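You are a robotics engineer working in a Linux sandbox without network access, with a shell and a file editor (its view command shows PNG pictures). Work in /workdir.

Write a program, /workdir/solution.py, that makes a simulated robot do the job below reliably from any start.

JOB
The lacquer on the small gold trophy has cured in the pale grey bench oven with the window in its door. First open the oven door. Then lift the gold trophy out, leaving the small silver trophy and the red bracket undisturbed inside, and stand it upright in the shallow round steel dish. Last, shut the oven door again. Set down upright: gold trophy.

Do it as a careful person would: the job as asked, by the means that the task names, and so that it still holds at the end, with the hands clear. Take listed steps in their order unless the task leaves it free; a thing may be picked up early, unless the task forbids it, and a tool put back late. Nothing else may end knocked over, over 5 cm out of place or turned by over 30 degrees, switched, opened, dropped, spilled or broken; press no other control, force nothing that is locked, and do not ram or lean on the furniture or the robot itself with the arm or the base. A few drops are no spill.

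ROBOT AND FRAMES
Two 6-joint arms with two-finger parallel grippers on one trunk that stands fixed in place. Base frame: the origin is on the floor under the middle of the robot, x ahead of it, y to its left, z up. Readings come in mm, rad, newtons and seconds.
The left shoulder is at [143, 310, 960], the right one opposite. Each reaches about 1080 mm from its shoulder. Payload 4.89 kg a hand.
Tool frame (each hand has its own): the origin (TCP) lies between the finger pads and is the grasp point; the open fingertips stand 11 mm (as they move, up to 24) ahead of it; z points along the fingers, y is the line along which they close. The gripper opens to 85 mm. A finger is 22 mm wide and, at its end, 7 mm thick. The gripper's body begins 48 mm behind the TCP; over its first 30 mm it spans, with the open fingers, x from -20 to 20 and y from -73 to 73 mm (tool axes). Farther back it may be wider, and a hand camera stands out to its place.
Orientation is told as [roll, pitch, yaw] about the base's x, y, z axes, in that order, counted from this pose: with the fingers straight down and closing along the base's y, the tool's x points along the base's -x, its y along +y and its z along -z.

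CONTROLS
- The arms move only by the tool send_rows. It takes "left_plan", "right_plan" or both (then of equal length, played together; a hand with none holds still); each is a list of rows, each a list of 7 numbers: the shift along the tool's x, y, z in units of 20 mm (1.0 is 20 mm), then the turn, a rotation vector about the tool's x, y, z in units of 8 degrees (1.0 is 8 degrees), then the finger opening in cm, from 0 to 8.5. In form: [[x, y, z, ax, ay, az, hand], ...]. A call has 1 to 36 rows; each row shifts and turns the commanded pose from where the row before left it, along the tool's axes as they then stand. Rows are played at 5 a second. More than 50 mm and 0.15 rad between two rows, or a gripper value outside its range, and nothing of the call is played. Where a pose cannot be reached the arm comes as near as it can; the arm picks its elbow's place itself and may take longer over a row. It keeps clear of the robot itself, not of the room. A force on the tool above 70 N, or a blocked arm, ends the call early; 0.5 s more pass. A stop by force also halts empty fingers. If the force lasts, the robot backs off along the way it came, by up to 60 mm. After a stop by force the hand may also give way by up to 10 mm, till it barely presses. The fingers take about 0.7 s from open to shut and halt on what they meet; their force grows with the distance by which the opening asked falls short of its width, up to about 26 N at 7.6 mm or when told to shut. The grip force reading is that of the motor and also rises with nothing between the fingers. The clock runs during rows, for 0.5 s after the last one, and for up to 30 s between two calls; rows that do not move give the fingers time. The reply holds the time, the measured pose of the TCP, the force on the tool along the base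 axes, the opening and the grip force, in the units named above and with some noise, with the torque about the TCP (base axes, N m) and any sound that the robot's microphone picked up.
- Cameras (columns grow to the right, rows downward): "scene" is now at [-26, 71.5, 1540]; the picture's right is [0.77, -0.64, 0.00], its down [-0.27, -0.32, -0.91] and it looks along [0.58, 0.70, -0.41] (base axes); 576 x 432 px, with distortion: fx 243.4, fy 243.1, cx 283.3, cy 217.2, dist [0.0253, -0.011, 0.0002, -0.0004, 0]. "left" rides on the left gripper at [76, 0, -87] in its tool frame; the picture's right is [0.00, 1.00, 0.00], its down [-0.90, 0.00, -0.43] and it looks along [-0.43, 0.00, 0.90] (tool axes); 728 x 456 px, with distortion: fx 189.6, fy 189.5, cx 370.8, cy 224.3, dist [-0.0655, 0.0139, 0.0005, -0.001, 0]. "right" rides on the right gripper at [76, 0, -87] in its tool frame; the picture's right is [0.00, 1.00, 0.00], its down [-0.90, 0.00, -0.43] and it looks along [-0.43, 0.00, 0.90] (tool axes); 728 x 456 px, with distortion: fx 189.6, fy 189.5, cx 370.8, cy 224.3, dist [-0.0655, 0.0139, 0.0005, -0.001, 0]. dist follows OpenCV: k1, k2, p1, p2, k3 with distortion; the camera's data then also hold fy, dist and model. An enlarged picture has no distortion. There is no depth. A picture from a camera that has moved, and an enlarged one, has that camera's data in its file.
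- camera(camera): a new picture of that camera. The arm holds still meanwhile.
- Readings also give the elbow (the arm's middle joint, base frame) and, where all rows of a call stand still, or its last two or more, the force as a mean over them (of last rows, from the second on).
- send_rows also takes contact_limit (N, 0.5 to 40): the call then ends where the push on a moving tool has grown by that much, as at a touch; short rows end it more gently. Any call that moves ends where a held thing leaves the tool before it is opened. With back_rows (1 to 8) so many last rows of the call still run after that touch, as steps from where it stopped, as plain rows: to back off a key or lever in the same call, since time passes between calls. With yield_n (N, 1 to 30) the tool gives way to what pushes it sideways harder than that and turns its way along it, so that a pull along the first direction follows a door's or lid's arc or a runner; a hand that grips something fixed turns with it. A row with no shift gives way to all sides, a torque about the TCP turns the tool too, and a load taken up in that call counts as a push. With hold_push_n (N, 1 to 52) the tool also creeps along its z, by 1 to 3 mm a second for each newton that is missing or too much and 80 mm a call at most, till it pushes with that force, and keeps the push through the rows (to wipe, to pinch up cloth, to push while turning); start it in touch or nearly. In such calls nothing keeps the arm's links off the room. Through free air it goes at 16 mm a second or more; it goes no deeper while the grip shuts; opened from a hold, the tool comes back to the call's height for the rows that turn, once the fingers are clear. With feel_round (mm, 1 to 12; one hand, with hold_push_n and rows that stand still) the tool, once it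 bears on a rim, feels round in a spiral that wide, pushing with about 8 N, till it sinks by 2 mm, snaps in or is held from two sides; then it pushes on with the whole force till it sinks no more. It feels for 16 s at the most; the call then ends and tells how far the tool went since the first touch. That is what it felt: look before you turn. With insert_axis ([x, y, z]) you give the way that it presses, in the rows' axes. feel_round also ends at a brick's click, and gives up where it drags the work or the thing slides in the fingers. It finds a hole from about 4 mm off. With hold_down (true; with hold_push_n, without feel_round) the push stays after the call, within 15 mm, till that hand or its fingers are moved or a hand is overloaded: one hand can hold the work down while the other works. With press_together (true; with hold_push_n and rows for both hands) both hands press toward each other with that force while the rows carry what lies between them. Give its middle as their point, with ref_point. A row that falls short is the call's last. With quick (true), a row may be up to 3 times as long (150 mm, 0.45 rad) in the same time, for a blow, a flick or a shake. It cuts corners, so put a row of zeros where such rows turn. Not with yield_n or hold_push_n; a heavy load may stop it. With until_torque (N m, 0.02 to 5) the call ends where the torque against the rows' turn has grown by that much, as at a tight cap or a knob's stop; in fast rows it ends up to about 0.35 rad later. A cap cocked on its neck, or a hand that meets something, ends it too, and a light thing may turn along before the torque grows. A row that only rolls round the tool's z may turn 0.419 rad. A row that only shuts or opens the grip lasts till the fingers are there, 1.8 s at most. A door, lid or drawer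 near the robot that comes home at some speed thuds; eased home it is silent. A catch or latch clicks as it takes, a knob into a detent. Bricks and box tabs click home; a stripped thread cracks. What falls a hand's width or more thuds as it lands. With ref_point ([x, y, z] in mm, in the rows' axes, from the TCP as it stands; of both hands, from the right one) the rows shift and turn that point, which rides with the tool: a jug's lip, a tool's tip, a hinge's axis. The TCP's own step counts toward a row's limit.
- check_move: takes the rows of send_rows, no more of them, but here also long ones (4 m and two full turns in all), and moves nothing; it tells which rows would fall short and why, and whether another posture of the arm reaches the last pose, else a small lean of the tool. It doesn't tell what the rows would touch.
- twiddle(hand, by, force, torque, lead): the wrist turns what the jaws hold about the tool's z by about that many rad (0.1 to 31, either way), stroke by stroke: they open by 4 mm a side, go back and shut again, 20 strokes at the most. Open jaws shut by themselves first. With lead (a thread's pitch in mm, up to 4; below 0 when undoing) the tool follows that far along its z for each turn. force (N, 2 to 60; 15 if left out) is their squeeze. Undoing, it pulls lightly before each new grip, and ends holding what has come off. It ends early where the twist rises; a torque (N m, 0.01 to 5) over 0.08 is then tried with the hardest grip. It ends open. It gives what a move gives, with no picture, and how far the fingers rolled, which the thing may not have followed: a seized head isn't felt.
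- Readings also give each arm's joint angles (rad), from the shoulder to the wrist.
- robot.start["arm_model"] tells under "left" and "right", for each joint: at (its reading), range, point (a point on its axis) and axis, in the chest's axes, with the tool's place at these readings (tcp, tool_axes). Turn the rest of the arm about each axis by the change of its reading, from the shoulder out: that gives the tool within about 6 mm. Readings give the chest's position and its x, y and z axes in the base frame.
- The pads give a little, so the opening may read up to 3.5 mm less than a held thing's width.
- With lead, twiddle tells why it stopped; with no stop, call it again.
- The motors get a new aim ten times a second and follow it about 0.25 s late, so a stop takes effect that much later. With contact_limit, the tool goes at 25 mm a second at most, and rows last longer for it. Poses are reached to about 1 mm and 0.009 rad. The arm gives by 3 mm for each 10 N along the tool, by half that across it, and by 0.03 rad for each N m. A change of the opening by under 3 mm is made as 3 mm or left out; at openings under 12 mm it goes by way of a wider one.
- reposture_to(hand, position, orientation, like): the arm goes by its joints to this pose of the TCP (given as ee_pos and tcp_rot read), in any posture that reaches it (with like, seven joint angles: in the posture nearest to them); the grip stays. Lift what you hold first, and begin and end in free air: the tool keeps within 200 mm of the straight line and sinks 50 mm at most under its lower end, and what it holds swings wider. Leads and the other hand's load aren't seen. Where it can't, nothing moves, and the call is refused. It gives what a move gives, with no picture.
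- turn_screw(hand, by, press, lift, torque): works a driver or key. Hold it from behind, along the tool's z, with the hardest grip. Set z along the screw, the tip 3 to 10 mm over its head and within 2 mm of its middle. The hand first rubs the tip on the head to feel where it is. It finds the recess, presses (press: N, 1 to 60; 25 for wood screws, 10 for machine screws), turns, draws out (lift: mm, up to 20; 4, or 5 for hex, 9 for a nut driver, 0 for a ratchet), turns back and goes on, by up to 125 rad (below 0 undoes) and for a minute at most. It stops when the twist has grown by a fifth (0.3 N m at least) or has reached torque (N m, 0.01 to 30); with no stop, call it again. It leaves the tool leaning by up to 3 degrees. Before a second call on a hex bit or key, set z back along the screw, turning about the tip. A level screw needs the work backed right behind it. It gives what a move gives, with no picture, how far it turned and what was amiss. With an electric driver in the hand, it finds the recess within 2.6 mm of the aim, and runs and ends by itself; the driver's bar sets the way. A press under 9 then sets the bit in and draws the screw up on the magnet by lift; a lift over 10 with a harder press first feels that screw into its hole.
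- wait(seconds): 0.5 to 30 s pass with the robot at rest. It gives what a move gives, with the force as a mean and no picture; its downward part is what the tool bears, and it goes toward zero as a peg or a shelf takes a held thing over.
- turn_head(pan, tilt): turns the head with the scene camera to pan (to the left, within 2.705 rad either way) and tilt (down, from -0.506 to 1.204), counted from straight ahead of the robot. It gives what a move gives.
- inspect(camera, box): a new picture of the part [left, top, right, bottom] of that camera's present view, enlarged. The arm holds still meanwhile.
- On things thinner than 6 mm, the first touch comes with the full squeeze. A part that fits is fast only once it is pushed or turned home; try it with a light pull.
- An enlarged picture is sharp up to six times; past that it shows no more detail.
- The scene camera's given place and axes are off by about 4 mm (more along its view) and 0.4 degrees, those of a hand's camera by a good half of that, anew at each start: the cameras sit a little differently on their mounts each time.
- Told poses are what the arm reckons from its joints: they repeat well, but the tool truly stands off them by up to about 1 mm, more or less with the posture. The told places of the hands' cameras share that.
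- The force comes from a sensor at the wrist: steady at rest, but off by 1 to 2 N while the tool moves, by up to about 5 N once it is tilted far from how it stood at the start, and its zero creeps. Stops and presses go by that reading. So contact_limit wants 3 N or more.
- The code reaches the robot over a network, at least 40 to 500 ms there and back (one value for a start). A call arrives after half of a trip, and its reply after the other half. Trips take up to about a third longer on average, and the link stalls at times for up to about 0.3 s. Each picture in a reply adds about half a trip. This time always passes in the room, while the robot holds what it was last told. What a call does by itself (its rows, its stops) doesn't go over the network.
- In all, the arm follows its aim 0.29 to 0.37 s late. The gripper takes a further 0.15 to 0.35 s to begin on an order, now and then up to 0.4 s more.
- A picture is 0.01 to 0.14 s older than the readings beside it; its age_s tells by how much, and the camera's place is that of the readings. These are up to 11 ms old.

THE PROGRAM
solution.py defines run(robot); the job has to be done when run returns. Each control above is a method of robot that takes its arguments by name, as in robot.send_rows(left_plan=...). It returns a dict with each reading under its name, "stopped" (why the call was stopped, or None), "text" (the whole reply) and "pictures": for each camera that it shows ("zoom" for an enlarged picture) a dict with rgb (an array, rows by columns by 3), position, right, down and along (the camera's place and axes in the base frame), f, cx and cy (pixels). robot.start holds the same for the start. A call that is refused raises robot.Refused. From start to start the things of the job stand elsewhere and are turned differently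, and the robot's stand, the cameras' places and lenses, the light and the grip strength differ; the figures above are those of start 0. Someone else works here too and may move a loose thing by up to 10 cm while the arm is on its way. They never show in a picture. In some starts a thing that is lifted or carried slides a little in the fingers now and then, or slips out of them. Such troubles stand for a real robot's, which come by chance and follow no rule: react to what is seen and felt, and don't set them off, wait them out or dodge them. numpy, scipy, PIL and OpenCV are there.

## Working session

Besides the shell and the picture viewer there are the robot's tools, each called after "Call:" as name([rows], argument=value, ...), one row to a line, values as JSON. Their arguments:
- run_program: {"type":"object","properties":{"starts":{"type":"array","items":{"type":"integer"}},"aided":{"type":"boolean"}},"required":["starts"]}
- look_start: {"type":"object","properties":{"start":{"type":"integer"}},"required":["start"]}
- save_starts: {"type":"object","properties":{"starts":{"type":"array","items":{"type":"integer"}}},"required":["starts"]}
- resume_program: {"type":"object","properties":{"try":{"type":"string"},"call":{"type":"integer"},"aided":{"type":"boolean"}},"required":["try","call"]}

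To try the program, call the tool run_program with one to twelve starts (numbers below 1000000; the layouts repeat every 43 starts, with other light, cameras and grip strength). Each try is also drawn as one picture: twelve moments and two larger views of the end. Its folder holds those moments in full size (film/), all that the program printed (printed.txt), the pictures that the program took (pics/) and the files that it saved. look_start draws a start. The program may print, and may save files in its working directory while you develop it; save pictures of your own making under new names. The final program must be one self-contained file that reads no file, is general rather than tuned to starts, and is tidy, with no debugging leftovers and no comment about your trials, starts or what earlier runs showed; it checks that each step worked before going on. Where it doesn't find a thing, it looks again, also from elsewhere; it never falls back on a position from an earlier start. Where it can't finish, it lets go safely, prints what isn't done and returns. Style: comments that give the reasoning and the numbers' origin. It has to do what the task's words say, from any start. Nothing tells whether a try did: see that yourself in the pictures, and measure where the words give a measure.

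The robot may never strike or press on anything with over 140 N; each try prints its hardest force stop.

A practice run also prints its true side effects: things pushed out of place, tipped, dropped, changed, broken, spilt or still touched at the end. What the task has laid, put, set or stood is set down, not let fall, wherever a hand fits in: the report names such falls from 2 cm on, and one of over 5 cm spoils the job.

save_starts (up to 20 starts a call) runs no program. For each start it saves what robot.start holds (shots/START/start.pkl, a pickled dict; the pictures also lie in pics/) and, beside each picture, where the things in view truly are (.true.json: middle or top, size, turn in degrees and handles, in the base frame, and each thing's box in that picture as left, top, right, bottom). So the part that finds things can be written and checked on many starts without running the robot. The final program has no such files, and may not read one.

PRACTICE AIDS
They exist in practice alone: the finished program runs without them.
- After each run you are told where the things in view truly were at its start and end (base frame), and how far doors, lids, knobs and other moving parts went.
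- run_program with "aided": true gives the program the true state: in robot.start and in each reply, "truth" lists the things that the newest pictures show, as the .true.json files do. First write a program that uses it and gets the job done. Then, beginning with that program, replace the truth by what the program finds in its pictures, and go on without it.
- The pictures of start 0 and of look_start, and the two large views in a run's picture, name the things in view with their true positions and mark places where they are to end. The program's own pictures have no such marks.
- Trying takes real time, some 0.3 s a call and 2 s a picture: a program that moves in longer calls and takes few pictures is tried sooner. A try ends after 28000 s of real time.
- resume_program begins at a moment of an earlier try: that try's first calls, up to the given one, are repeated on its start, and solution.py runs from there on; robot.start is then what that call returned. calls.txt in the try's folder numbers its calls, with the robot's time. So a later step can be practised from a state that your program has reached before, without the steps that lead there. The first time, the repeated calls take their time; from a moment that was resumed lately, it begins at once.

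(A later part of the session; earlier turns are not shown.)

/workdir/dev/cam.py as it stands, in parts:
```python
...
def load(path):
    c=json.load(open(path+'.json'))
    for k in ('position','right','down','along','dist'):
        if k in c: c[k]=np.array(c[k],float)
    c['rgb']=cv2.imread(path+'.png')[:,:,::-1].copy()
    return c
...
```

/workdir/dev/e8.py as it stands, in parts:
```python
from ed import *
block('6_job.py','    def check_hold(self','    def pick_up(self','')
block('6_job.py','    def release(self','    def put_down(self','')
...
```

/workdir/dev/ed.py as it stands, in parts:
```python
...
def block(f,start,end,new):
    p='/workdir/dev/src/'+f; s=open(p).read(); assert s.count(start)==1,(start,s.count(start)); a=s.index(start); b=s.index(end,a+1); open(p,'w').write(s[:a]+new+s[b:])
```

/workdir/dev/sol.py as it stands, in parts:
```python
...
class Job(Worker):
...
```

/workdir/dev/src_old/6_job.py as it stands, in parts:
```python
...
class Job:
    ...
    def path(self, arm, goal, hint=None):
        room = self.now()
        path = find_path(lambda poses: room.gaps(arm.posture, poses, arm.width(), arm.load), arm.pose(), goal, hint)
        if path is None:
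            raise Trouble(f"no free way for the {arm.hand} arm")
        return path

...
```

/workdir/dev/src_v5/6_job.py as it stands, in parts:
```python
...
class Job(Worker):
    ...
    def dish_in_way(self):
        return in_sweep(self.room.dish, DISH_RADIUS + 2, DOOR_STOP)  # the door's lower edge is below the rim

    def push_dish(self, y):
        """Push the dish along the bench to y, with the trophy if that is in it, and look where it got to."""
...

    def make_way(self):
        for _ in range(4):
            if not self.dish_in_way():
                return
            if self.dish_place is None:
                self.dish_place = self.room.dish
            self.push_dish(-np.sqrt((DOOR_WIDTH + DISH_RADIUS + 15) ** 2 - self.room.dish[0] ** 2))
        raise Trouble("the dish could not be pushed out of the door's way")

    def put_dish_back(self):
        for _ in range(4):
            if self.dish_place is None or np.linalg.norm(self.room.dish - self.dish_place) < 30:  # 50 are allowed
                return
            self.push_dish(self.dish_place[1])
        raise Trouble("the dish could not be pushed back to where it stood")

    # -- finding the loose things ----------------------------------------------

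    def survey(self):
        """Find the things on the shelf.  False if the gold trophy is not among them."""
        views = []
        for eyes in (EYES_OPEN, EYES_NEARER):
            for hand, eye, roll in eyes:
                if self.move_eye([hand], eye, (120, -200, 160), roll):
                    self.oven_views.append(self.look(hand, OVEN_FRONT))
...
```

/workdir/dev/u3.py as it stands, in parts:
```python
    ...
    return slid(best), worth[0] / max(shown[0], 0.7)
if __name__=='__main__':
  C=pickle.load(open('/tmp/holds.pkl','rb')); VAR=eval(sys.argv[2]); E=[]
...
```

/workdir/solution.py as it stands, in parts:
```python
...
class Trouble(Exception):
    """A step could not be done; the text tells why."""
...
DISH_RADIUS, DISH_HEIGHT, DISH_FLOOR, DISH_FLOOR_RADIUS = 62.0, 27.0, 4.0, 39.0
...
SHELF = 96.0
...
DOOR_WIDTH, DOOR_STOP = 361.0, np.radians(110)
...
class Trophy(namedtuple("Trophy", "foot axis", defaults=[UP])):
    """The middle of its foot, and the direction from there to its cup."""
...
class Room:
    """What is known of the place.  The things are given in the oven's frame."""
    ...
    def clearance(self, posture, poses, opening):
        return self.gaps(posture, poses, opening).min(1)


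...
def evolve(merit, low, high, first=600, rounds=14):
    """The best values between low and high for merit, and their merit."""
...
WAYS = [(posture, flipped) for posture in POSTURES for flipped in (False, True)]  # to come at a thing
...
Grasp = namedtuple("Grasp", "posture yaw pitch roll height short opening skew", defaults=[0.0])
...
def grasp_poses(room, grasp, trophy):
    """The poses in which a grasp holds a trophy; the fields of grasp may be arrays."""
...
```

```bash
cd /workdir; cat dev/src/1_kin.py; cat dev/common.py | head -80; cat dev/layouts.py | head -60; ls dev | tail -n +100 | tr '\n' ' '
```

```text
"""Open the bench oven, stand the gold trophy in the steel dish, shut the oven.

The oven is narrow and its back lies near the end of the arms' reach, so no
fixed way of reaching in will do.  The program therefore

  * finds the oven and the loose things by fitting their outlines to pictures,
  * checks every move of the whole arm against a model of the place,
  * searches both arms and all their postures for the grasp with the most room,
  * and looks and feels after each step whether it did what it should.

Units are mm and rad.  The oven's frame has its origin on the bench under the
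door's hinge, x into the oven, y to the left and z up.
"""
import copy
import warnings
from collections import namedtuple
from contextlib import suppress
from dataclasses import dataclass, field, replace
from functools import partial
from itertools import islice

import cv2
import numpy as np
from scipy import sparse
from scipy.sparse.linalg import spsolve
from scipy.spatial import cKDTree
from scipy.spatial.transform import Rotation

UP = np.array([0.0, 0.0, 1.0])
RANDOM = np.random.default_rng(0)


class Trouble(Exception):
    """A step could not be done; the text tells why."""


def dot(a, b):
    return (a * b).sum(-1)


def unit(vectors):
    return vectors / (np.linalg.norm(vectors, axis=-1, keepdims=True) + 1e-9)


def wrap(angle, middle=0.0):
    return (angle - middle + np.pi) % (2 * np.pi) - np.pi + middle


def turn_z(angle):
    c, s = np.cos(angle), np.sin(angle)
    return np.array([[c, -s, 0.0], [s, c, 0.0], [0.0, 0.0, 1.0]])


def leaning(heading, tilt):
    """The direction that leans from the upright by tilt, toward heading."""
    heading, tilt = np.broadcast_arrays(heading, tilt)
    return np.stack([np.sin(tilt) * np.cos(heading), np.sin(tilt) * np.sin(heading), np.cos(tilt)], -1)


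def grid(*axes):
    return np.stack(np.meshgrid(*axes, indexing="ij"), -1).reshape(-1, len(axes)).astype(float)


def box_corners(low, high):
    return grid(*zip(low, high))


def round_about(point, reach):
    return point + box_corners([-reach] * 3, [reach] * 3)


def ring(radius, z, count):
    angles = np.arange(count) * 2 * np.pi / count
    return np.c_[radius * np.cos(angles), radius * np.sin(angles), np.full(count, float(z))]


# ---------------------------------------------------------------------------
# Kinematics.  Lengths and ranges are those of robot.start["arm_model"].
# ---------------------------------------------------------------------------

SIDE = {"left": 1, "right": -1}
OTHER = {"left": "right", "right": "left"}
UPPER_ARM, FOREARM, WRIST_1, WRIST_2, WRIST_3 = 425.0, 392.0, 127.0, 100.0, 242.0
WRIST_OFFSET = 134.0  # the wrist passes the first joint's axis at this distance
JOINT_RANGE = np.array([[-2.967, 2.967], [-1.658, 1.955], [0.035, 2.862],
                        [-1.152, 4.765], [-2.967, 2.967], [-3.054, 3.054]])
FULL_REACH = 816.5  # upper arm and forearm with the elbow at its end
FULL_FOLD = 2.5  # with the elbow bent further, the wrist can meet the upper arm
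TOOL_DOWN = np.diag([-1.0, 1.0, -1.0])  # the tool's axes at orientation [0, 0, 0]

# back: the arm leans backward over its shoulder, which puts its bulky first
# wrist joint on the other side of the hand.  over: the wrist stands above a
# level hand, not below it.
Posture = namedtuple("Posture", "hand back over")


def arm_base(hand):
    return np.array([60.0, 420.0 * SIDE[hand], 960.0])


def home_joints(posture):
    """Joint angles in free air, above the oven and its door, from which an arm sets out."""
    if posture.back:
        return np.array([-2.6, -0.6, 0.5, *((4.3, 1.2) if posture.over else (1.9, -1.2)), 0])
    return np.array([0.09, *((-0.3, 1.36, -0.91, -1.66) if posture.over else (-0.62, 2.02, 2.57, 1.66)), 0])


def tool_axes(posture, poses):
    """The tool's axes for poses [x, y, z, yaw, pitch, roll].

    The fingers point along yaw and downward by pitch.  At roll 0 the camera is
    on the side of the wrist, which is the middle of the last joint's range.
    """
    yaw, pitch = poses[..., 3], poses[..., 4]
    roll = poses[..., 5:6] + (0.0 if posture.over else np.pi)
    cy, sy, cp, sp = np.cos(yaw), np.sin(yaw), np.cos(pitch), np.sin(pitch)
    ahead = np.stack([cy * cp, sy * cp, -sp], -1)
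    top = np.stack([cy * sp, sy * sp, cp], -1)
    right = np.stack([sy, -cy, 0 * sy], -1)
    cr, sr = np.cos(roll), np.sin(roll)
    return np.stack([cr * top + sr * right, cr * right - sr * top, ahead], -1)


def axes_from_orientation(orientation):
    return Rotation.from_euler("xyz", orientation).as_matrix() @ TOOL_DOWN


def orientation_from_axes(axes):
    with warnings.catch_warnings():  # a level tool is in gimbal lock; any solution will do
        warnings.simplefilter("ignore")
        return Rotation.from_matrix(axes @ TOOL_DOWN).as_euler("xyz")


# shoulder, elbow, wrist1, wrist2: joint centres.  out: the axis of the arm's
# parallel joints, from wrist2 toward wrist1.  neck: from wrist2 toward the tool.
Links = namedtuple("Links", "shoulder elbow wrist1 wrist2 out neck")


def forward(hand, joints):
    """The tool's position and axes, and the links, for six joint angles."""
    side, (q0, q1, q2, q3, q4, q5) = SIDE[hand], joints
    ahead, left, _ = turn_z(-side * q0).T
    out, base = side * left, arm_base(hand)
    elbow = base + (WRIST_1 - WRIST_OFFSET) * out + UPPER_ARM * (np.sin(q1) * ahead + np.cos(q1) * UP)
    wrist1 = elbow + FOREARM * (np.sin(q1 + q2) * ahead + np.cos(q1 + q2) * UP)
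    neck = np.cos(q1 + q2 - q3) * ahead - np.sin(q1 + q2 - q3) * UP
    z = -out * np.cos(q4) - np.cross(neck, left) * np.sin(q4)
    x = Rotation.from_rotvec(-side * z * q5).apply(-neck)
    links = Links(base, elbow, wrist1, wrist1 - WRIST_1 * out, out, neck)
    return links.wrist2 + WRIST_2 * neck + WRIST_3 * z, np.c_[x, np.cross(z, x), z], links


def inverse(posture, poses):
    """Joint angles and links for many poses, and their slack in mm.

    The slack is negative where a pose is out of reach, beyond a joint's range
    or so near a singularity that the joints would have to race.
    """
    side, base = SIDE[posture.hand], arm_base(posture.hand)
    x, _, z = np.moveaxis(tool_axes(posture, poses * [1, 1, 1, 1, 1, 0]), -1, 0)
    wrist3 = poses[:, :3] - WRIST_3 * z - base
    radius = np.hypot(wrist3[:, 0], wrist3[:, 1])
    skew = np.arcsin(np.minimum(WRIST_OFFSET / radius, 1))
    heading = wrap(np.arctan2(wrist3[:, 1], wrist3[:, 0]) + side * (np.pi - skew if posture.back else skew))
    ahead = np.c_[np.cos(heading), np.sin(heading), 0 * heading]
    left = np.c_[-ahead[:, 1], ahead[:, 0], 0 * heading]
    out = side * left
    q4 = np.arccos(np.clip(-dot(z, out), -0.9999, 0.9999)) * (1 if posture.over == posture.back else -1)
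    neck = np.cross(z, left) / np.sin(q4)[:, None]
    wrist2 = wrist3 - WRIST_2 * neck
    reach = np.hypot(dot(wrist2, ahead), wrist2[:, 2])
    q2 = np.arccos(np.clip((reach ** 2 - UPPER_ARM ** 2 - FOREARM ** 2) / (2 * UPPER_ARM * FOREARM), -1, 1))
    q1 = (np.arctan2(dot(wrist2, ahead), wrist2[:, 2])
          - np.arctan2(FOREARM * np.sin(q2), UPPER_ARM + FOREARM * np.cos(q2)))
    # Counted from home: what lies beyond the gap in this joint's range cannot be reached from there.
    q3 = wrap(q1 + q2 - np.arctan2(-neck[:, 2], dot(neck, ahead)), home_joints(posture)[3])
    q5 = np.arctan2(side * dot(np.cross(neck, x), z), -dot(neck, x)) - side * poses[:, 5]
    joints = np.c_[-side * heading, q1, q2, q3, q4, q5]

    # These limits are known exactly, so little slack is worth much room: 1 mm of
    # reach as much as 5 mm.  The reach also stands for the stretched elbow's range.
    spare = np.minimum(joints - JOINT_RANGE[:, 0], JOINT_RANGE[:, 1] - joints)
    spare[:, 2] = FULL_FOLD - q2
    slack = np.c_[5 * (FULL_REACH - reach), radius - WRIST_OFFSET - 10,
                  300 * spare, 200 * (np.abs(np.sin(q4)) - 0.15)]
    elbow = (base + (WRIST_1 - WRIST_OFFSET) * out
             + UPPER_ARM * (np.sin(q1)[:, None] * ahead + np.cos(q1)[:, None] * UP))
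    return joints, Links(base, elbow, base + wrist2 + WRIST_1 * out, base + wrist2, out, neck), slack


def poses_of(posture, positions, axes, near=(0.0, 1.2)):
    """The inverse of tool_axes, for many poses.

    A hand may tip on past straight down, so there are two pairs of yaw and pitch
    to choose from; the one closer to near is taken.  The roll is the one that
    the last joint's range allows.
    """
    x, _, ahead = np.moveaxis(axes, -1, 0)
    yaw, pitch = np.arctan2(ahead[:, 1], ahead[:, 0]), -np.arcsin(np.clip(ahead[:, 2], -1, 1))
    pairs = np.array([np.c_[wrap(yaw, near[0]), pitch], np.c_[wrap(yaw + np.pi, near[0]), np.pi - pitch]])
    poses = np.c_[positions, pairs[np.abs(pairs - near).sum(-1).argmin(0), range(len(x))], np.zeros(len(x))]
    top, right, _ = np.moveaxis(tool_axes(posture, poses), -1, 0)
    poses[:, 5] = wrap(np.arctan2(dot(x, right), dot(x, top)), SIDE[posture.hand] * inverse(posture, poses)[0][:, 5])
    return poses


def oven(robot):
    door=[t for t in robot.start['truth'] if t['name']=='curing oven door'][0]
    piv=np.array(door['pivot'],float); dd=np.array(door['handles'][0])-piv
    ang=np.arctan2(dd[1],dd[0])-np.arctan2(-330,-36); ang=np.radians(round(np.degrees(ang)/15)*15)
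    return piv,ang
def open_door(B,piv):
    d=np.radians
    B.repost('left',piv+[-300,-50,300],aim(-0.2,0.0),-1)
    B.repost('right',[480,-280,1250],aim(0.0,0.0),-1)
    H=lambda a: piv+rz(-a)@np.array([-36,-330,180.])
    B.move('left',[(H(0)+[-100,10,0],aim(-0.1,0)),(H(0),aim(-0.1,0))],grip=4)
    B.setgrip('left',0)
    yaw=lambda a: -0.1-0.35*min(a/d(50),1)
    B.move('left',[(H(a),aim(yaw(a),0)) for a in d(np.r_[0.5:4:0.5,4:93:4])],step=45)
import json,pickle,numpy as np
L={}
for s in range(43):
    th={}
    for c in ['scene','left','right']:
        for t in json.load(open(f'shots/{s}/pics/000_{c}.true.json'))['things']:
            th.setdefault((t['name'],tuple(t['centre'])),t)
    T=list(th.values())
    if s==26: T=json.load(open('runs/006_start26/truth.json'))['truth']
    if s==36: T=T+[dict(name='trophy',centre=[1050,-93,1048],yaw=-67)]; T=T[::-1]
    door=[t for t in T if t['name']=='curing oven door'][0]
    piv=np.array(door['pivot']); d=np.array(door['handles'][0])-piv
    ang=np.degrees(np.arctan2(d[1],d[0])-np.arctan2(-330,-36)); ang=round(((ang+180)%360-180)/15)*15
    a=np.radians(ang); R=np.array([[np.cos(a),np.sin(a),0],[-np.sin(a),np.cos(a),0],[0,0,1]])
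    f=lambda t:[*np.round(R@(np.array(t['centre'])-piv))[:2].tolist(),t['yaw']-ang]
    tr=[f(t) for t in T if t['name']=='trophy']
    br=[f(t) for t in T if 'bracket' in t['name']] or [None]
    L[s]=dict(piv=piv.tolist(),ang=ang,gold=tr[0],silver=tr[1],bracket=br[0],dish=[f(t) for t in T if 'dish' in t['name']][0])
    print(s,L[s]['piv'][:2],*[np.array(L[s][k]).astype(int).tolist() if L[s][k] else None for k in ('gold','silver','bracket','dish')],'r=%.0f'%np.hypot(*L[s]['dish'][:2]))
json.dump(L,open('dev/layouts.json','w'))
s7.py s8.py sheet.py sheet0.png sheet1.png sheet2.png sol.py sol_prev.py src src_old src_v1 src_v2 src_v3 src_v4 src_v5 study1.py t1.py t10.py t11.py t2.py t3.py t4.py t5.py t6.py t7.py t8.py t9.py tab.py u1.py u2.py u3.py v.png vis.py vz.py w1.py x1.py x10.py x11.py x2.py x3.py x4.py x5.py x6.py x7.py x8.py x9.py 
```

```bash
cd /workdir; python3 - <<'E'
import json
L=json.load(open('dev/layouts.json'))
import numpy as np
for s,v in L.items():
    g=np.array(v['gold'][:2]); a=np.radians(v['ang']); R=np.array([[np.cos(a),-np.sin(a)],[np.sin(a),np.cos(a)]])
    gb=np.array(v['piv'][:2])+R@g
    print(s,'piv',v['piv'],'ang',v['ang'],'gold',v['gold'],'silver',v['silver'],'br',v['bracket'],'dish',v['dish'][:2],'goldbase',gb.round())
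E
cat dev/data.py | head -40; nproc
```

```text
0 piv [419.0, 716.0, 900.0] ang 45 gold [141.0, -168.0, -183.0] silver [204.0, -232.0, 109.0] br [187.0, -74.0, -1.0] dish [-71.0, -480.0] goldbase [637. 697.]
1 piv [803.0, 210.0, 900.0] ang 0 gold [81.0, -230.0, -155.0] silver [218.0, -280.0, 153.0] br [196.0, -80.0, -60.0] dish [20.0, -605.0] goldbase [884. -20.]
2 piv [753.0, 260.0, 900.0] ang 0 gold [237.0, -63.0, 154.0] silver [110.0, -255.0, -154.0] br [98.0, -85.0, 160.0] dish [-72.0, -475.0] goldbase [990. 197.]
3 piv [853.0, 260.0, 900.0] ang 0 gold [74.0, -86.0, 30.0] silver [69.0, -165.0, -37.0] br [169.0, -275.0, -152.0] dish [-96.0, -652.0] goldbase [927. 174.]
4 piv [803.0, 210.0, 900.0] ang 0 gold [180.0, -93.0, 29.0] silver [64.0, -129.0, 178.0] br [238.0, -211.0, 126.0] dish [-75.0, -495.0] goldbase [983. 117.]
5 piv [853.0, 260.0, 900.0] ang 0 gold [88.0, -93.0, 90.0] silver [168.0, -239.0, 65.0] br [84.0, -225.0, -8.0] dish [109.0, -625.0] goldbase [941. 167.]
6 piv [853.0, 260.0, 900.0] ang 0 gold [184.0, -81.0, -88.0] silver [176.0, -203.0, -92.0] br [257.0, -242.0, 55.0] dish [0.0, -638.0] goldbase [1037.  179.]
7 piv [753.0, 160.0, 900.0] ang 0 gold [66.0, -210.0, 169.0] silver [203.0, -97.0, 169.0] br [112.0, -97.0, -174.0] dish [-42.0, -419.0] goldbase [819. -50.]
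8 piv [753.0, 210.0, 900.0] ang 0 gold [76.0, -53.0, -167.0] silver [81.0, -141.0, -89.0] br [185.0, -172.0, 131.0] dish [15.0, -675.0] goldbase [829. 157.]
9 piv [853.0, 260.0, 900.0] ang 0 gold [136.0, -102.0, 114.0] silver [255.0, -181.0, 171.0] br [103.0, -191.0, 152.0] dish [-49.0, -588.0] goldbase [989. 158.]
10 piv [753.0, 210.0, 900.0] ang 0 gold [230.0, -295.0, 67.0] silver [133.0, -259.0, -92.0] br [153.0, -151.0, 37.0] dish [-100.0, -482.0] goldbase [983. -85.]
11 piv [853.0, 160.0, 900.0] ang 0 gold [107.0, -142.0, 40.0] silver [183.0, -262.0, -63.0] br [242.0, -173.0, -3.0] dish [-25.0, -709.0] goldbase [960.  18.]
12 piv [703.0, 210.0, 900.0] ang 0 gold [79.0, -64.0, 137.0] silver [171.0, -291.0, 37.0] br [123.0, -155.0, -11.0] dish [106.0, -587.0] goldbase [782. 146.]
13 piv [853.0, 460.0, 900.0] ang 0 gold [167.0, -237.0, 16.0] silver [83.0, -161.0, -58.0] br [222.0, -86.0, 110.0] dish [-100.0, -577.0] goldbase [1020.  223.]
14 piv [753.0, 260.0, 900.0] ang 0 gold [204.0, -138.0, -1.0] silver [144.0, -290.0, -143.0] br [122.0, -152.0, 76.0] dish [78.0, -586.0] goldbase [957. 122.]
15 piv [753.0, 160.0, 900.0] ang 0 gold [253.0, -71.0, -70.0] silver [103.0, -245.0, 153.0] br [222.0, -281.0, 135.0] dish [-38.0, -495.0] goldbase [1006.   89.]
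16 piv [803.0, 160.0, 900.0] ang 0 gold [68.0, -53.0, -160.0] silver [140.0, -245.0, 97.0] br [228.0, -138.0, -4.0] dish [-97.0, -543.0] goldbase [871. 107.]
17 piv [753.0, 360.0, 900.0] ang 0 gold [139.0, -182.0, -177.0] silver [240.0, -255.0, 103.0] br [194.0, -108.0, -7.0] dish [-32.0, -699.0] goldbase [892. 178.]
18 piv [803.0, 110.0, 900.0] ang 0 gold [119.0, -302.0, 149.0] silver [81.0, -121.0, 57.0] br [186.0, -182.0, -93.0] dish [-86.0, -465.0] goldbase [ 922. -192.]
19 piv [803.0, 160.0, 900.0] ang 0 gold [224.0, -252.0, 123.0] silver [111.0, -172.0, 112.0] br [96.0, -76.0, 50.0] dish [-40.0, -751.0] goldbase [1027.  -92.]
20 piv [803.0, 210.0, 900.0] ang 0 gold [254.0, -158.0, 130.0] silver [235.0, -277.0, -62.0] br [136.0, -97.0, -75.0] dish [-101.0, -444.0] goldbase [1057.   52.]
21 piv [853.0, 260.0, 900.0] ang 0 gold [235.0, -255.0, 112.0] silver [110.0, -193.0, 30.0] br [85.0, -72.0, 94.0] dish [-102.0, -390.0] goldbase [1088.    5.]
22 piv [803.0, 160.0, 900.0] ang 0 gold [243.0, -156.0, 143.0] silver [175.0, -288.0, 36.0] br [146.0, -135.0, 160.0] dish [-63.0, -453.0] goldbase [1046.    4.]
23 piv [753.0, 210.0, 900.0] ang 0 gold [221.0, -154.0, 114.0] silver [161.0, -243.0, 98.0] br None dish [90.0, -648.0] goldbase [974.  56.]
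24 piv [803.0, 210.0, 900.0] ang 0 gold [229.0, -216.0, 96.0] silver [234.0, -291.0, 165.0] br [123.0, -266.0, 89.0] dish [-4.0, -589.0] goldbase [1032.   -6.]
25 piv [803.0, 210.0, 900.0] ang 0 gold [207.0, -244.0, 156.0] silver [111.0, -228.0, 169.0] br [118.0, -137.0, 158.0] dish [-90.0, -410.0] goldbase [1010.  -34.]
26 piv [1070.0, 76.0, 900.0] ang -45 gold [162.0, -59.0, 0.0] silver [178.0, -294.0, 76.0] br [226.0, -207.0, 55.0] dish [96.0, -593.0] goldbase [1143.  -80.]
27 piv [803.0, 160.0, 900.0] ang 0 gold [68.0, -81.0, 31.0] silver [216.0, -234.0, -122.0] br [127.0, -244.0, -67.0] dish [-78.0, -723.0] goldbase [871.  79.]
28 piv [753.0, 160.0, 900.0] ang 0 gold [229.0, -124.0, -172.0] silver [135.0, -144.0, -165.0] br [212.0, -219.0, 179.0] dish [-111.0, -414.0] goldbase [982.  36.]
29 piv [803.0, 210.0, 900.0] ang 0 gold [188.0, -96.0, 12.0] silver [171.0, -255.0, 175.0] br [89.0, -107.0, 175.0] dish [-73.0, -620.0] goldbase [991. 114.]
30 piv [803.0, 260.0, 900.0] ang 0 gold [211.0, -232.0, 141.0] silver [92.0, -203.0, -155.0] br [249.0, -92.0, 113.0] dish [-93.0, -605.0] goldbase [1014.   28.]
31 piv [803.0, 260.0, 900.0] ang 0 gold [80.0, -98.0, -75.0] silver [209.0, -244.0, 46.0] br [206.0, -89.0, -70.0] dish [-10.0, -738.0] goldbase [883. 162.]
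32 piv [753.0, 210.0, 900.0] ang 0 gold [86.0, -81.0, 151.0] silver [78.0, -155.0, 9.0] br [141.0, -217.0, -7.0] dish [-50.0, -678.0] goldbase [839. 129.]
33 piv [803.0, 160.0, 900.0] ang 0 gold [198.0, -301.0, -21.0] silver [110.0, -137.0, 118.0] br [208.0, -64.0, 7.0] dish [-87.0, -735.0] goldbase [1001. -141.]
34 piv [853.0, 160.0, 900.0] ang 0 gold [110.0, -167.0, -116.0] silver [179.0, -269.0, -7.0] br [203.0, -156.0, 122.0] dish [-82.0, -307.0] goldbase [963.  -7.]
35 piv [803.0, 260.0, 900.0] ang 0 gold [85.0, -142.0, 79.0] silver [229.0, -250.0, -115.0] br [137.0, -283.0, 162.0] dish [-27.0, -771.0] goldbase [888. 118.]
36 piv [803.0, 210.0, 900.0] ang 0 gold [247.0, -303.0, -67] silver [151.0, -290.0, 140.0] br [153.0, -116.0, 12.0] dish [-112.0, -705.0] goldbase [1050.  -93.]
37 piv [753.0, 160.0, 900.0] ang 0 gold [88.0, -154.0, -6.0] silver [89.0, -68.0, 39.0] br [170.0, -196.0, 102.0] dish [-50.0, -526.0] goldbase [841.   6.]
38 piv [753.0, 210.0, 900.0] ang 0 gold [226.0, -248.0, -139.0] silver [76.0, -305.0, 21.0] br [212.0, -94.0, -9.0] dish [-66.0, -706.0] goldbase [979. -38.]
39 piv [703.0, 210.0, 900.0] ang 0 gold [120.0, -155.0, -28.0] silver [224.0, -253.0, 11.0] br [239.0, -128.0, 142.0] dish [109.0, -586.0] goldbase [823.  55.]
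40 piv [853.0, 260.0, 900.0] ang 0 gold [139.0, -117.0, 69.0] silver [77.0, -188.0, -123.0] br [69.0, -82.0, -87.0] dish [-85.0, -462.0] goldbase [992. 143.]
41 piv [753.0, 210.0, 900.0] ang 0 gold [106.0, -187.0, -126.0] silver [230.0, -284.0, 91.0] br [94.0, -84.0, -80.0] dish [101.0, -646.0] goldbase [859.  23.]
42 piv [753.0, 260.0, 900.0] ang 0 gold [215.0, -158.0, 68.0] silver [101.0, -141.0, 135.0] br [231.0, -272.0, 77.0] dish [-108.0, -680.0] goldbase [968. 102.]
import sys,json,glob,pickle,os; sys.path.insert(0,'/workdir/dev')
os.environ['OMP_NUM_THREADS']=os.environ['OPENBLAS_NUM_THREADS']='1'
import numpy as np, cv2
np.set_printoptions(precision=2,suppress=True,linewidth=190)
RUNS=sorted(glob.glob('/workdir/runs/02[789]_*'),key=lambda d:int(d.split('start')[1]))
def pic(f):
    p=json.load(open(f[:-4]+'.json')); p['rgb']=cv2.imread(f)[...,::-1].copy(); return p
def looks(d,tags=None):
    M=pickle.load(open(d+'/meta.pkl','rb')); F=sorted(glob.glob(d+'/pics/*_zoom.png'))
    out=[]
    for m,f in zip(M,F):
        if tags is None or m['tag'] in tags:
            m['file']=f; m['pic']=pic(f); out.append(m)
    return out
def rz(a):
    c,s=np.cos(a),np.sin(a); return np.array([[c,-s,0],[s,c,0],[0,0,1.]])
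def ortho(m,o,u,v,nu,nv,res=0.5):
    """picture on the plane o+a*u+b*v of the oven frame"""
    p=m['pic']; a,b=np.meshgrid(np.arange(0,nu,res),np.arange(0,nv,res))
    P=m['origin']+(np.array(o)+a[...,None]*np.array(u)+b[...,None]*np.array(v))@rz(m['yaw']).T
    L=(P-p['position'])@np.c_[p['right'],p['down'],p['along']]
    px=(p['f']*L[...,:2]/np.maximum(L[...,2:],1)+[p['cx'],p['cy']]).astype(np.float32)
    return cv2.remap(p['rgb'],px[...,0],px[...,1],cv2.INTER_LINEAR)
2
```

View /workdir/runs/057_start107/film.png

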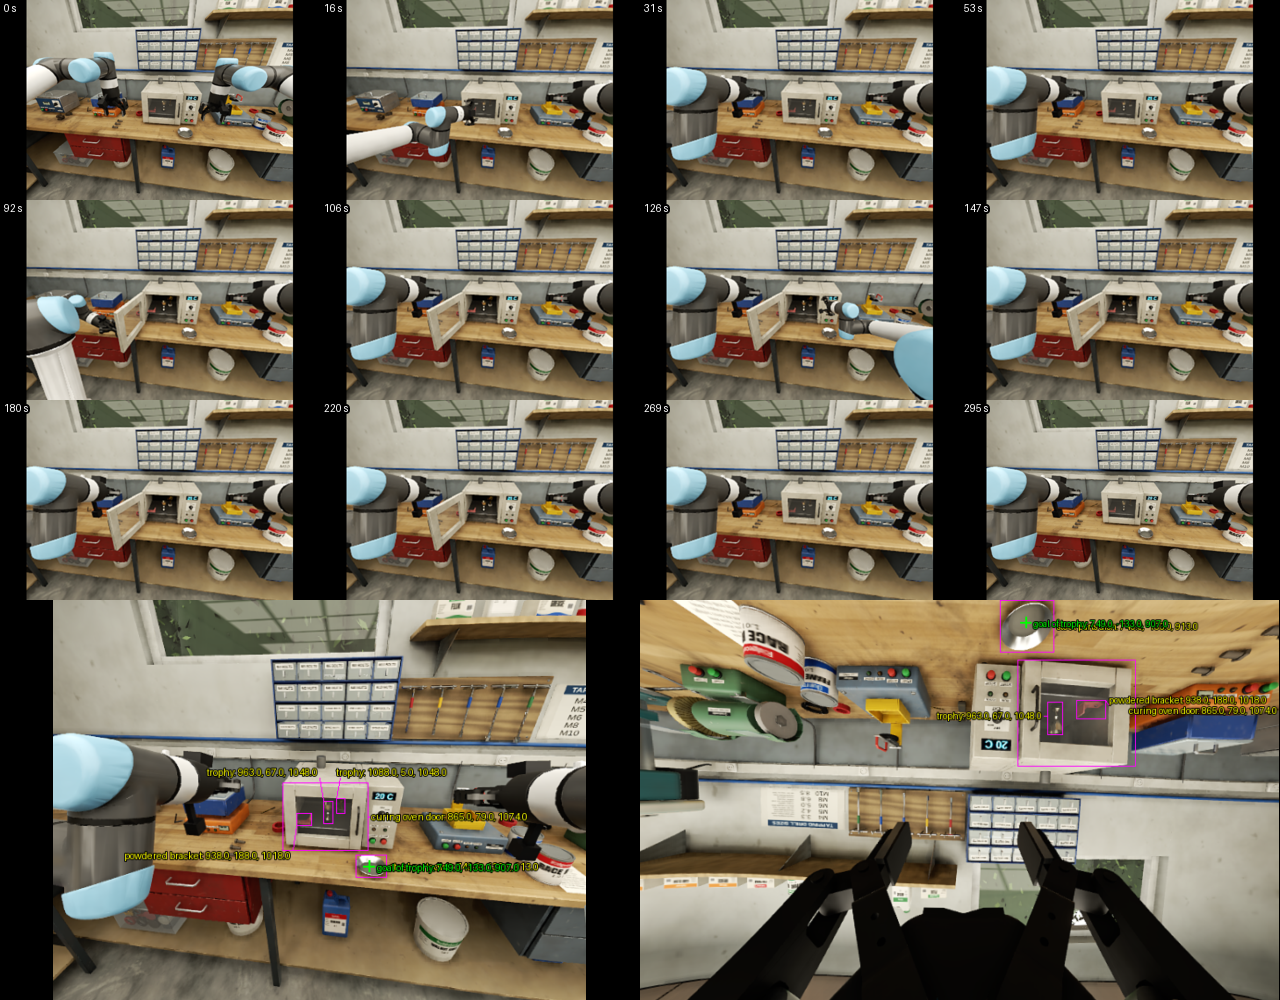

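```bash
cd /workdir; cat > dev/z1.py <<'E'
import os; os.environ['OMP_NUM_THREADS']=os.environ['OPENBLAS_NUM_THREADS']='1'
import sys,json; sys.path.insert(0,'/workdir')
import numpy as np
from solution import *
np.set_printoptions(precision=2,suppress=True,linewidth=190)
L=json.load(open('dev/layouts.json'))
def room_of(s):
    v=L[str(s)]
    return Room(np.array(v['piv']),np.radians(v['ang']),door=np.radians(109),gold=Trophy(np.array([*v['gold'][:2],SHELF])),
      silver=Trophy(np.array([*v['silver'][:2],SHELF])),bracket=np.array([*v['bracket'][:2],np.radians(v['bracket'][2])]),dish=np.array([*v['dish'][:2],DISH_FLOOR]))
if __name__=='__main__':
  for s in map(int,sys.argv[1:]):
    room=room_of(s); print('layout',s)
    for name,r in (('all',room),('no others',replace(room,silver=None,bracket=None))):
      out=[]
      for posture,flipped in WAYS:
        def merit(v):
            g=Grasp(posture,*v.T[:7]); p=grasp_poses(r,g,r.gold)
            c=replace(r,gold=None).clearance(posture,p,g.opening)
            return -g.short+20*np.minimum(c-1,0)
        best=max([evolve(merit,[-1.35,-0.8,roll-0.7,10,-4,30,0],[1.35,1.0,roll+0.7,110,140,50,0],1500,30) for roll in ((np.pi,-np.pi) if flipped else (0,)) for _ in range(2)],key=lambda p:p[1])
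        out.append((best[1],posture,flipped,best[0]))
      out.sort(key=lambda o:-o[0])
      for o in out[:4]: print(' ',name,round(o[0],1),tuple(o[1]),o[2],o[3])
E
(python3 dev/z1.py 21 > dev/a.txt &  python3 dev/z1.py 26 36 > dev/b.txt; wait); cat dev/a.txt dev/b.txt
```

```text
layout 21
  all -34.3 ('right', True, False) True [ 0.15  0.35  2.47 17.05 34.27 30.09  0.  ]
  all -36.3 ('right', True, False) False [ 0.14  0.32  0.7  34.85 36.34 30.59  0.  ]
  all -40.7 ('left', False, False) False [-0.14  0.29  0.1  89.77 40.72 32.06  0.  ]
  all -48.3 ('left', False, False) True [-0.05  0.24 -2.63 77.18 48.27 48.22  0.  ]
  no others -34.3 ('right', True, False) True [ 0.15  0.31  2.48 24.91 34.34 46.54  0.  ]
  no others -34.4 ('left', False, False) True [-0.13  0.37 -2.76 15.02 34.39 30.4   0.  ]
  no others -35.1 ('left', False, False) False [-0.14  0.3  -0.68 41.05 35.12 37.17  0.  ]
  no others -36.0 ('right', True, False) False [ 0.14  0.34  0.7  33.03 36.03 31.41  0.  ]
layout 26
  all -110.6 ('left', False, False) True [  0.34   0.23   2.46  10.   110.57  33.37   0.  ]
  all -110.6 ('left', False, False) False [  0.34   0.24  -0.67  10.   110.57  46.18   0.  ]
  all -110.6 ('left', True, False) False [  0.36   0.24  -0.29  10.   110.57  44.12   0.  ]
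  all -110.6 ('left', True, False) True [  0.36   0.24  -2.95  10.   110.59  48.45   0.  ]
  no others -110.6 ('left', True, False) True [  0.36   0.24  -2.53  10.07 110.57  31.18   0.  ]
  no others -110.6 ('left', True, False) False [  0.36   0.23  -0.34  10.   110.58  30.42   0.  ]
  no others -110.6 ('left', False, False) True [  0.34   0.23  -2.44  10.   110.6   50.     0.  ]
  no others -110.6 ('left', False, False) False [  0.34   0.24  -0.23  11.01 110.62  40.17   0.  ]
layout 36
  all -26.2 ('right', True, False) False [ -0.39   0.22  -0.51 105.19  26.21  34.09   0.  ]
  all -36.5 ('right', True, False) True [-0.45  0.25  2.44 88.42 35.89 47.62  0.  ]
  all -78.7 ('right', True, True) False [ -0.28  -0.03  -0.67 109.52  78.67  49.75   0.  ]
  all -78.8 ('right', True, True) True [ -0.26  -0.02   2.57 109.37  78.78  49.92   0.  ]
  no others -5.0 ('right', True, False) False [-0.38  0.47  0.7  28.72  5.01 31.07  0.  ]
  no others -7.7 ('right', True, False) True [-0.42  0.36 -2.55 32.    7.69 30.34  0.  ]
  no others -15.3 ('right', True, True) False [ -0.33  -0.3   -0.68 110.    15.28  30.     0.  ]
  no others -32.3 ('right', True, True) True [ -0.32  -0.21  -2.45 110.    32.32  30.33   0.  ]
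```

```bash
cd /workdir; for d in runs/058_start111 runs/060_start111 runs/061_start111; do echo == $d; ls $d; cat $d/printed.txt | cut -c1-200; wc -l $d/calls.txt; done; cat dev/ed.py; cat dev/build.py; cut -c1-90 runs/058_start111/calls.txt | awk 'NR<=400' | awk '{print $1,$2,$3,$4}' | tr '\n' ';' | cut -c1-6000
```

```text
== runs/058_start111
calls.txt
film
film.png
pics
printed.txt
solution.py
NOT DONE: putting the dish back, because the dish could not be pushed back to where it stood.
137 runs/058_start111/calls.txt
== runs/060_start111
calls.txt
film
film.png
pics
printed.txt
solution.py
[700.5, -116.3, 924.3] [-1.9, -0.9, 0.0] None
[('steel parts dish', [742.0, -260.0, 913.0], 82.0)]
[('steel parts dish', [742.0, -260.0, 913.0], 82.0)]
22 runs/060_start111/calls.txt
== runs/061_start111
calls.txt
film
film.png
pics
printed.txt
solution.py
[700.4, -130.4, 924.0] [-1.7, -1.2, -0.5] None
[('steel parts dish', [742.0, -260.0, 913.0], 82.0)]
[('steel parts dish', [742.0, -260.0, 913.0], 82.0)]
24 runs/061_start111/calls.txt
def sub(f,a,b):
    p='/workdir/dev/src/'+f; s=open(p).read(); assert s.count(a)==1,(f,a,s.count(a)); open(p,'w').write(s.replace(a,b))
def block(f,start,end,new):
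    p='/workdir/dev/src/'+f; s=open(p).read(); assert s.count(start)==1,(start,s.count(start)); a=s.index(start); b=s.index(end,a+1); open(p,'w').write(s[:a]+new+s[b:])
import glob,sys
src=''.join(open(f).read() for f in sorted(glob.glob('/workdir/dev/src/*.py')))
open('/workdir/dev/sol.py','w').write(src)
if len(sys.argv)>1:
    extra=''.join(open('/workdir/dev/'+f).read() for f in sys.argv[1:] if f!='final')
    open('/workdir/solution.py','w').write(src+extra)
1 3.9 s send_rows;2 5.2 s reposture_to;3 9.7 s send_rows;4 10.9 s reposture_to;5 11.3 s inspect;6 12.0 s inspect;7 12.7 s inspect;8 14.0 s inspect;9 19.4 s send_rows;10 19.8 s inspect;11 27.4 s send_rows;12 27.8 s inspect;13 32.0 s send_rows;14 33.9 s turn_head;15 34.3 s camera;16 35.0 s inspect;17 39.9 s send_rows;18 46.9 s send_rows;19 47.3 s inspect;20 50.7 s send_rows;21 53.4 s send_rows;22 55.1 s send_rows;23 63.4 s send_rows;24 63.9 s inspect;25 68.2 s send_rows;26 76.6 s send_rows;27 77.0 s inspect;28 79.6 s send_rows;29 82.1 s send_rows;30 105.6 s send_rows;31 108.7 s send_rows;32 110.8 s send_rows;33 120.2 s send_rows;34 122.0 s turn_head;35 122.5 s camera;36 123.1 s inspect;37 128.3 s send_rows;38 128.7 s inspect;39 129.4 s inspect;40 137.8 s send_rows;41 138.2 s inspect;42 138.9 s inspect;43 143.0 s send_rows;44 147.2 s send_rows;45 147.6 s inspect;46 148.2 s inspect;47 156.3 s send_rows;48 156.7 s inspect;49 157.4 s inspect;50 162.4 s send_rows;51 162.9 s inspect;52 171.0 s turn_head;53 171.5 s camera;54 172.2 s inspect;55 204.7 s send_rows;56 211.0 s send_rows;57 211.4 s inspect;58 212.2 s inspect;59 218.0 s send_rows;60 218.4 s inspect;61 228.4 s send_rows;62 228.8 s inspect;63 239.1 s send_rows;64 241.8 s send_rows;65 244.0 s send_rows;66 246.9 s send_rows;67 248.6 s send_rows;68 276.2 s send_rows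;69 281.8 s send_rows;70 286.7 s send_rows;71 287.1 s inspect;72 287.8 s inspect;73 291.2 s send_rows;74 291.7 s inspect;75 292.3 s inspect;76 294.3 s wait;77 298.6 s send_rows;78 300.3 s send_rows;79 301.8 s wait;80 303.9 s send_rows;81 306.7 s send_rows;82 307.1 s inspect;83 312.9 s send_rows;84 314.3 s reposture_to;85 314.7 s inspect;86 319.4 s send_rows;87 329.1 s send_rows;88 329.5 s inspect;89 331.8 s send_rows;90 356.1 s send_rows;91 358.1 s send_rows;92 360.8 s send_rows;93 363.3 s send_rows;94 372.6 s send_rows;95 374.5 s turn_head;96 374.9 s camera;97 375.6 s inspect;98 380.4 s send_rows;99 387.3 s send_rows;100 387.7 s inspect;101 391.1 s send_rows;102 395.4 s send_rows;103 397.1 s send_rows;104 400.4 s send_rows;105 400.8 s inspect;106 407.0 s send_rows;107 407.5 s inspect;108 412.4 s send_rows;109 419.1 s send_rows;110 419.5 s inspect;111 422.9 s send_rows;112 425.0 s send_rows;113 426.8 s send_rows;114 430.2 s send_rows;115 430.6 s inspect;116 436.7 s send_rows;117 437.2 s inspect;118 441.6 s send_rows;119 448.2 s send_rows;120 448.6 s inspect;121 452.0 s send_rows;122 454.1 s send_rows;123 455.7 s send_rows;124 459.0 s send_rows;125 459.4 s inspect;126 465.7 s send_rows;127 466.1 s inspect;128 470.8 s send_rows;129 477.3 s send_rows;130 477.7 s inspect;131 481.1 s send_rows;132 483.2 s send_rows;133 484.9 s send_rows;134 488.1 s send_rows;135 488.5 s inspect;136 494.8 s send_rows;137 495.3 s inspect;
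```

```bash
cd /workdir/dev; cp -r src src_v6; cat > e.py <<'E'
from ed import *
block('6_job.py','    def make_way(self):','    # -- finding the loose things','''    def make_way(self):
        for _ in range(4):
            if not self.dish_in_way():
                return
            before = self.room.dish
            self.push_dish(-np.sqrt((DOOR_WIDTH + DISH_RADIUS + 15) ** 2 - before[0] ** 2))
            if abs(self.room.dish[0] - before[0]) > 20:  # a push goes along the bench, so someone else moved it
                self.dish_place = None
            elif self.dish_place is None:
                self.dish_place = before
        raise Trouble("the dish could not be pushed out of the door's way")

    def put_dish_back(self):
        for _ in range(4):
            if self.dish_place is None or abs(self.room.dish[1] - self.dish_place[1]) < 30:  # 50 are allowed
                return
            self.push_dish(self.dish_place[1])
        raise Trouble("the dish could not be pushed back to where it stood")

''')
E
python3 e.py && python3 build.py final && cd .. && diff dev/final_v6.py solution.py; python3 -m py_compile solution.py && awk 'length>120' solution.py | wc -l; cp solution.py dev/final_v7.py
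```

```text
2033,2035c2033,2038
<             if self.dish_place is None:
<                 self.dish_place = self.room.dish
<             self.push_dish(-np.sqrt((DOOR_WIDTH + DISH_RADIUS + 15) ** 2 - self.room.dish[0] ** 2))
---
>             before = self.room.dish
>             self.push_dish(-np.sqrt((DOOR_WIDTH + DISH_RADIUS + 15) ** 2 - before[0] ** 2))
>             if abs(self.room.dish[0] - before[0]) > 20:  # a push goes along the bench, so someone else moved it
>                 self.dish_place = None
>             elif self.dish_place is None:
>                 self.dish_place = before
2040c2043
<             if self.dish_place is None or np.linalg.norm(self.room.dish - self.dish_place) < 30:  # 50 are allowed
---
>             if self.dish_place is None or abs(self.room.dish[1] - self.dish_place[1]) < 30:  # 50 are allowed
0
```

Call:
run_program(starts=[111])

```text
start 111: the program ran to its end; ended at 400 s after 102 calls; force stops 0; side effects: none; picture: runs/062_start111/film.png
truly, at the start (base frame, mm): curing oven door middle [815.0, 30.0, 1074.0], turned to 0.0 degrees (shut 0.0, open 110.0); trophy middle [1010.0, -34.0, 1048.0], turned 156.0 degrees; steel parts dish middle [713.0, -200.0, 913.0], turned 82.0 degrees; trophy middle [914.0, -18.0, 1048.0], turned 169.0 degrees; powdered bracket middle [921.0, 73.0, 1018.0], turned 158.0 degrees; curing oven heat dial middle [818.0, -225.0, 1100.0], turned to 0.0 degrees (shut 0.0, open 90.0)
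truly, at the end (base frame, mm): curing oven door middle [815.0, 30.0, 1074.0], turned to 0.0 degrees (shut 0.0, open 110.0); trophy middle [709.0, -217.0, 956.0], turned 147.0 degrees; steel parts dish middle [712.0, -215.0, 913.0], turned 79.0 degrees; trophy middle [914.0, -18.0, 1048.0], turned 169.0 degrees; powdered bracket middle [921.0, 73.0, 1018.0], turned 158.0 degrees
truly, parts that move: curing oven door turns from 0 (shut) to 110 (open) degrees: 0 at the start, 0 to 109.3 on the way, 0 at the end; curing oven heat dial turns from 0 (shut) to 90 (open) degrees: 0 at the start, 0 to 0 on the way, 0 at the end; curing oven start button slides from 0 (shut) to 5 (open) mm: -0 at the start, -0 to -0 on the way, -0 at the end; curing oven stop button slides from 0 (shut) to 5 (open) mm: -0 at the start, -0 to -0 on the way, -0 at the end; paint shaker start button slides from 0 (shut) to 5 (open) mm: -0 at the start, -0 to -0 on the way, -0 at the end; curing oven fan turns from 0 (shut) to 360 (open) degrees: 0 at the start, 0 to 0 on the way, 0 at the end; wing nuts drawer slides from 0 (shut) to 115 (open) mm: 0 at the start, 0 to 0 on the way, 0 at the end; dome nuts drawer slides from 0 (shut) to 115 (open) mm: 0 at the start, 0 to 0 on the way, 0 at the end
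Done: the gold trophy stands in the dish and the oven is shut.
```

```bash
cd /workdir; python3 - <<'E'
import numpy as np, solution as S
from types import SimpleNamespace as N
def trial(name, worker):
    j=S.Job.__new__(S.Job); j.room=N(dish=np.array([-90.,-410,4])); j.dish_place=None; pushes=[]
    def push(y):
        pushes.append(round(y))
        if worker is not None and len(pushes)==1: j.room.dish=j.room.dish+worker
        else: j.room.dish=np.array([j.room.dish[0],y,4])
    j.push_dish=push
    j.make_way(); j.put_dish_back(); print(name,'pushes',pushes,'end',j.room.dish.round())
trial('nobody moves it',None)
trial('moved as in 111',np.array([29,-60,0]))
trial('moved into the sweep',np.array([-25,80,0]))
trial('moved along only',np.array([3,-80,0]))
E
```

```text
nobody moves it pushes [-429] end [ -90. -429.    4.]
moved as in 111 pushes [-429] end [ -61. -470.    4.]
moved into the sweep pushes [-429, -423, -330] end [-115. -330.    4.]
moved along only pushes [-429, -410] end [ -87. -410.    4.]
```

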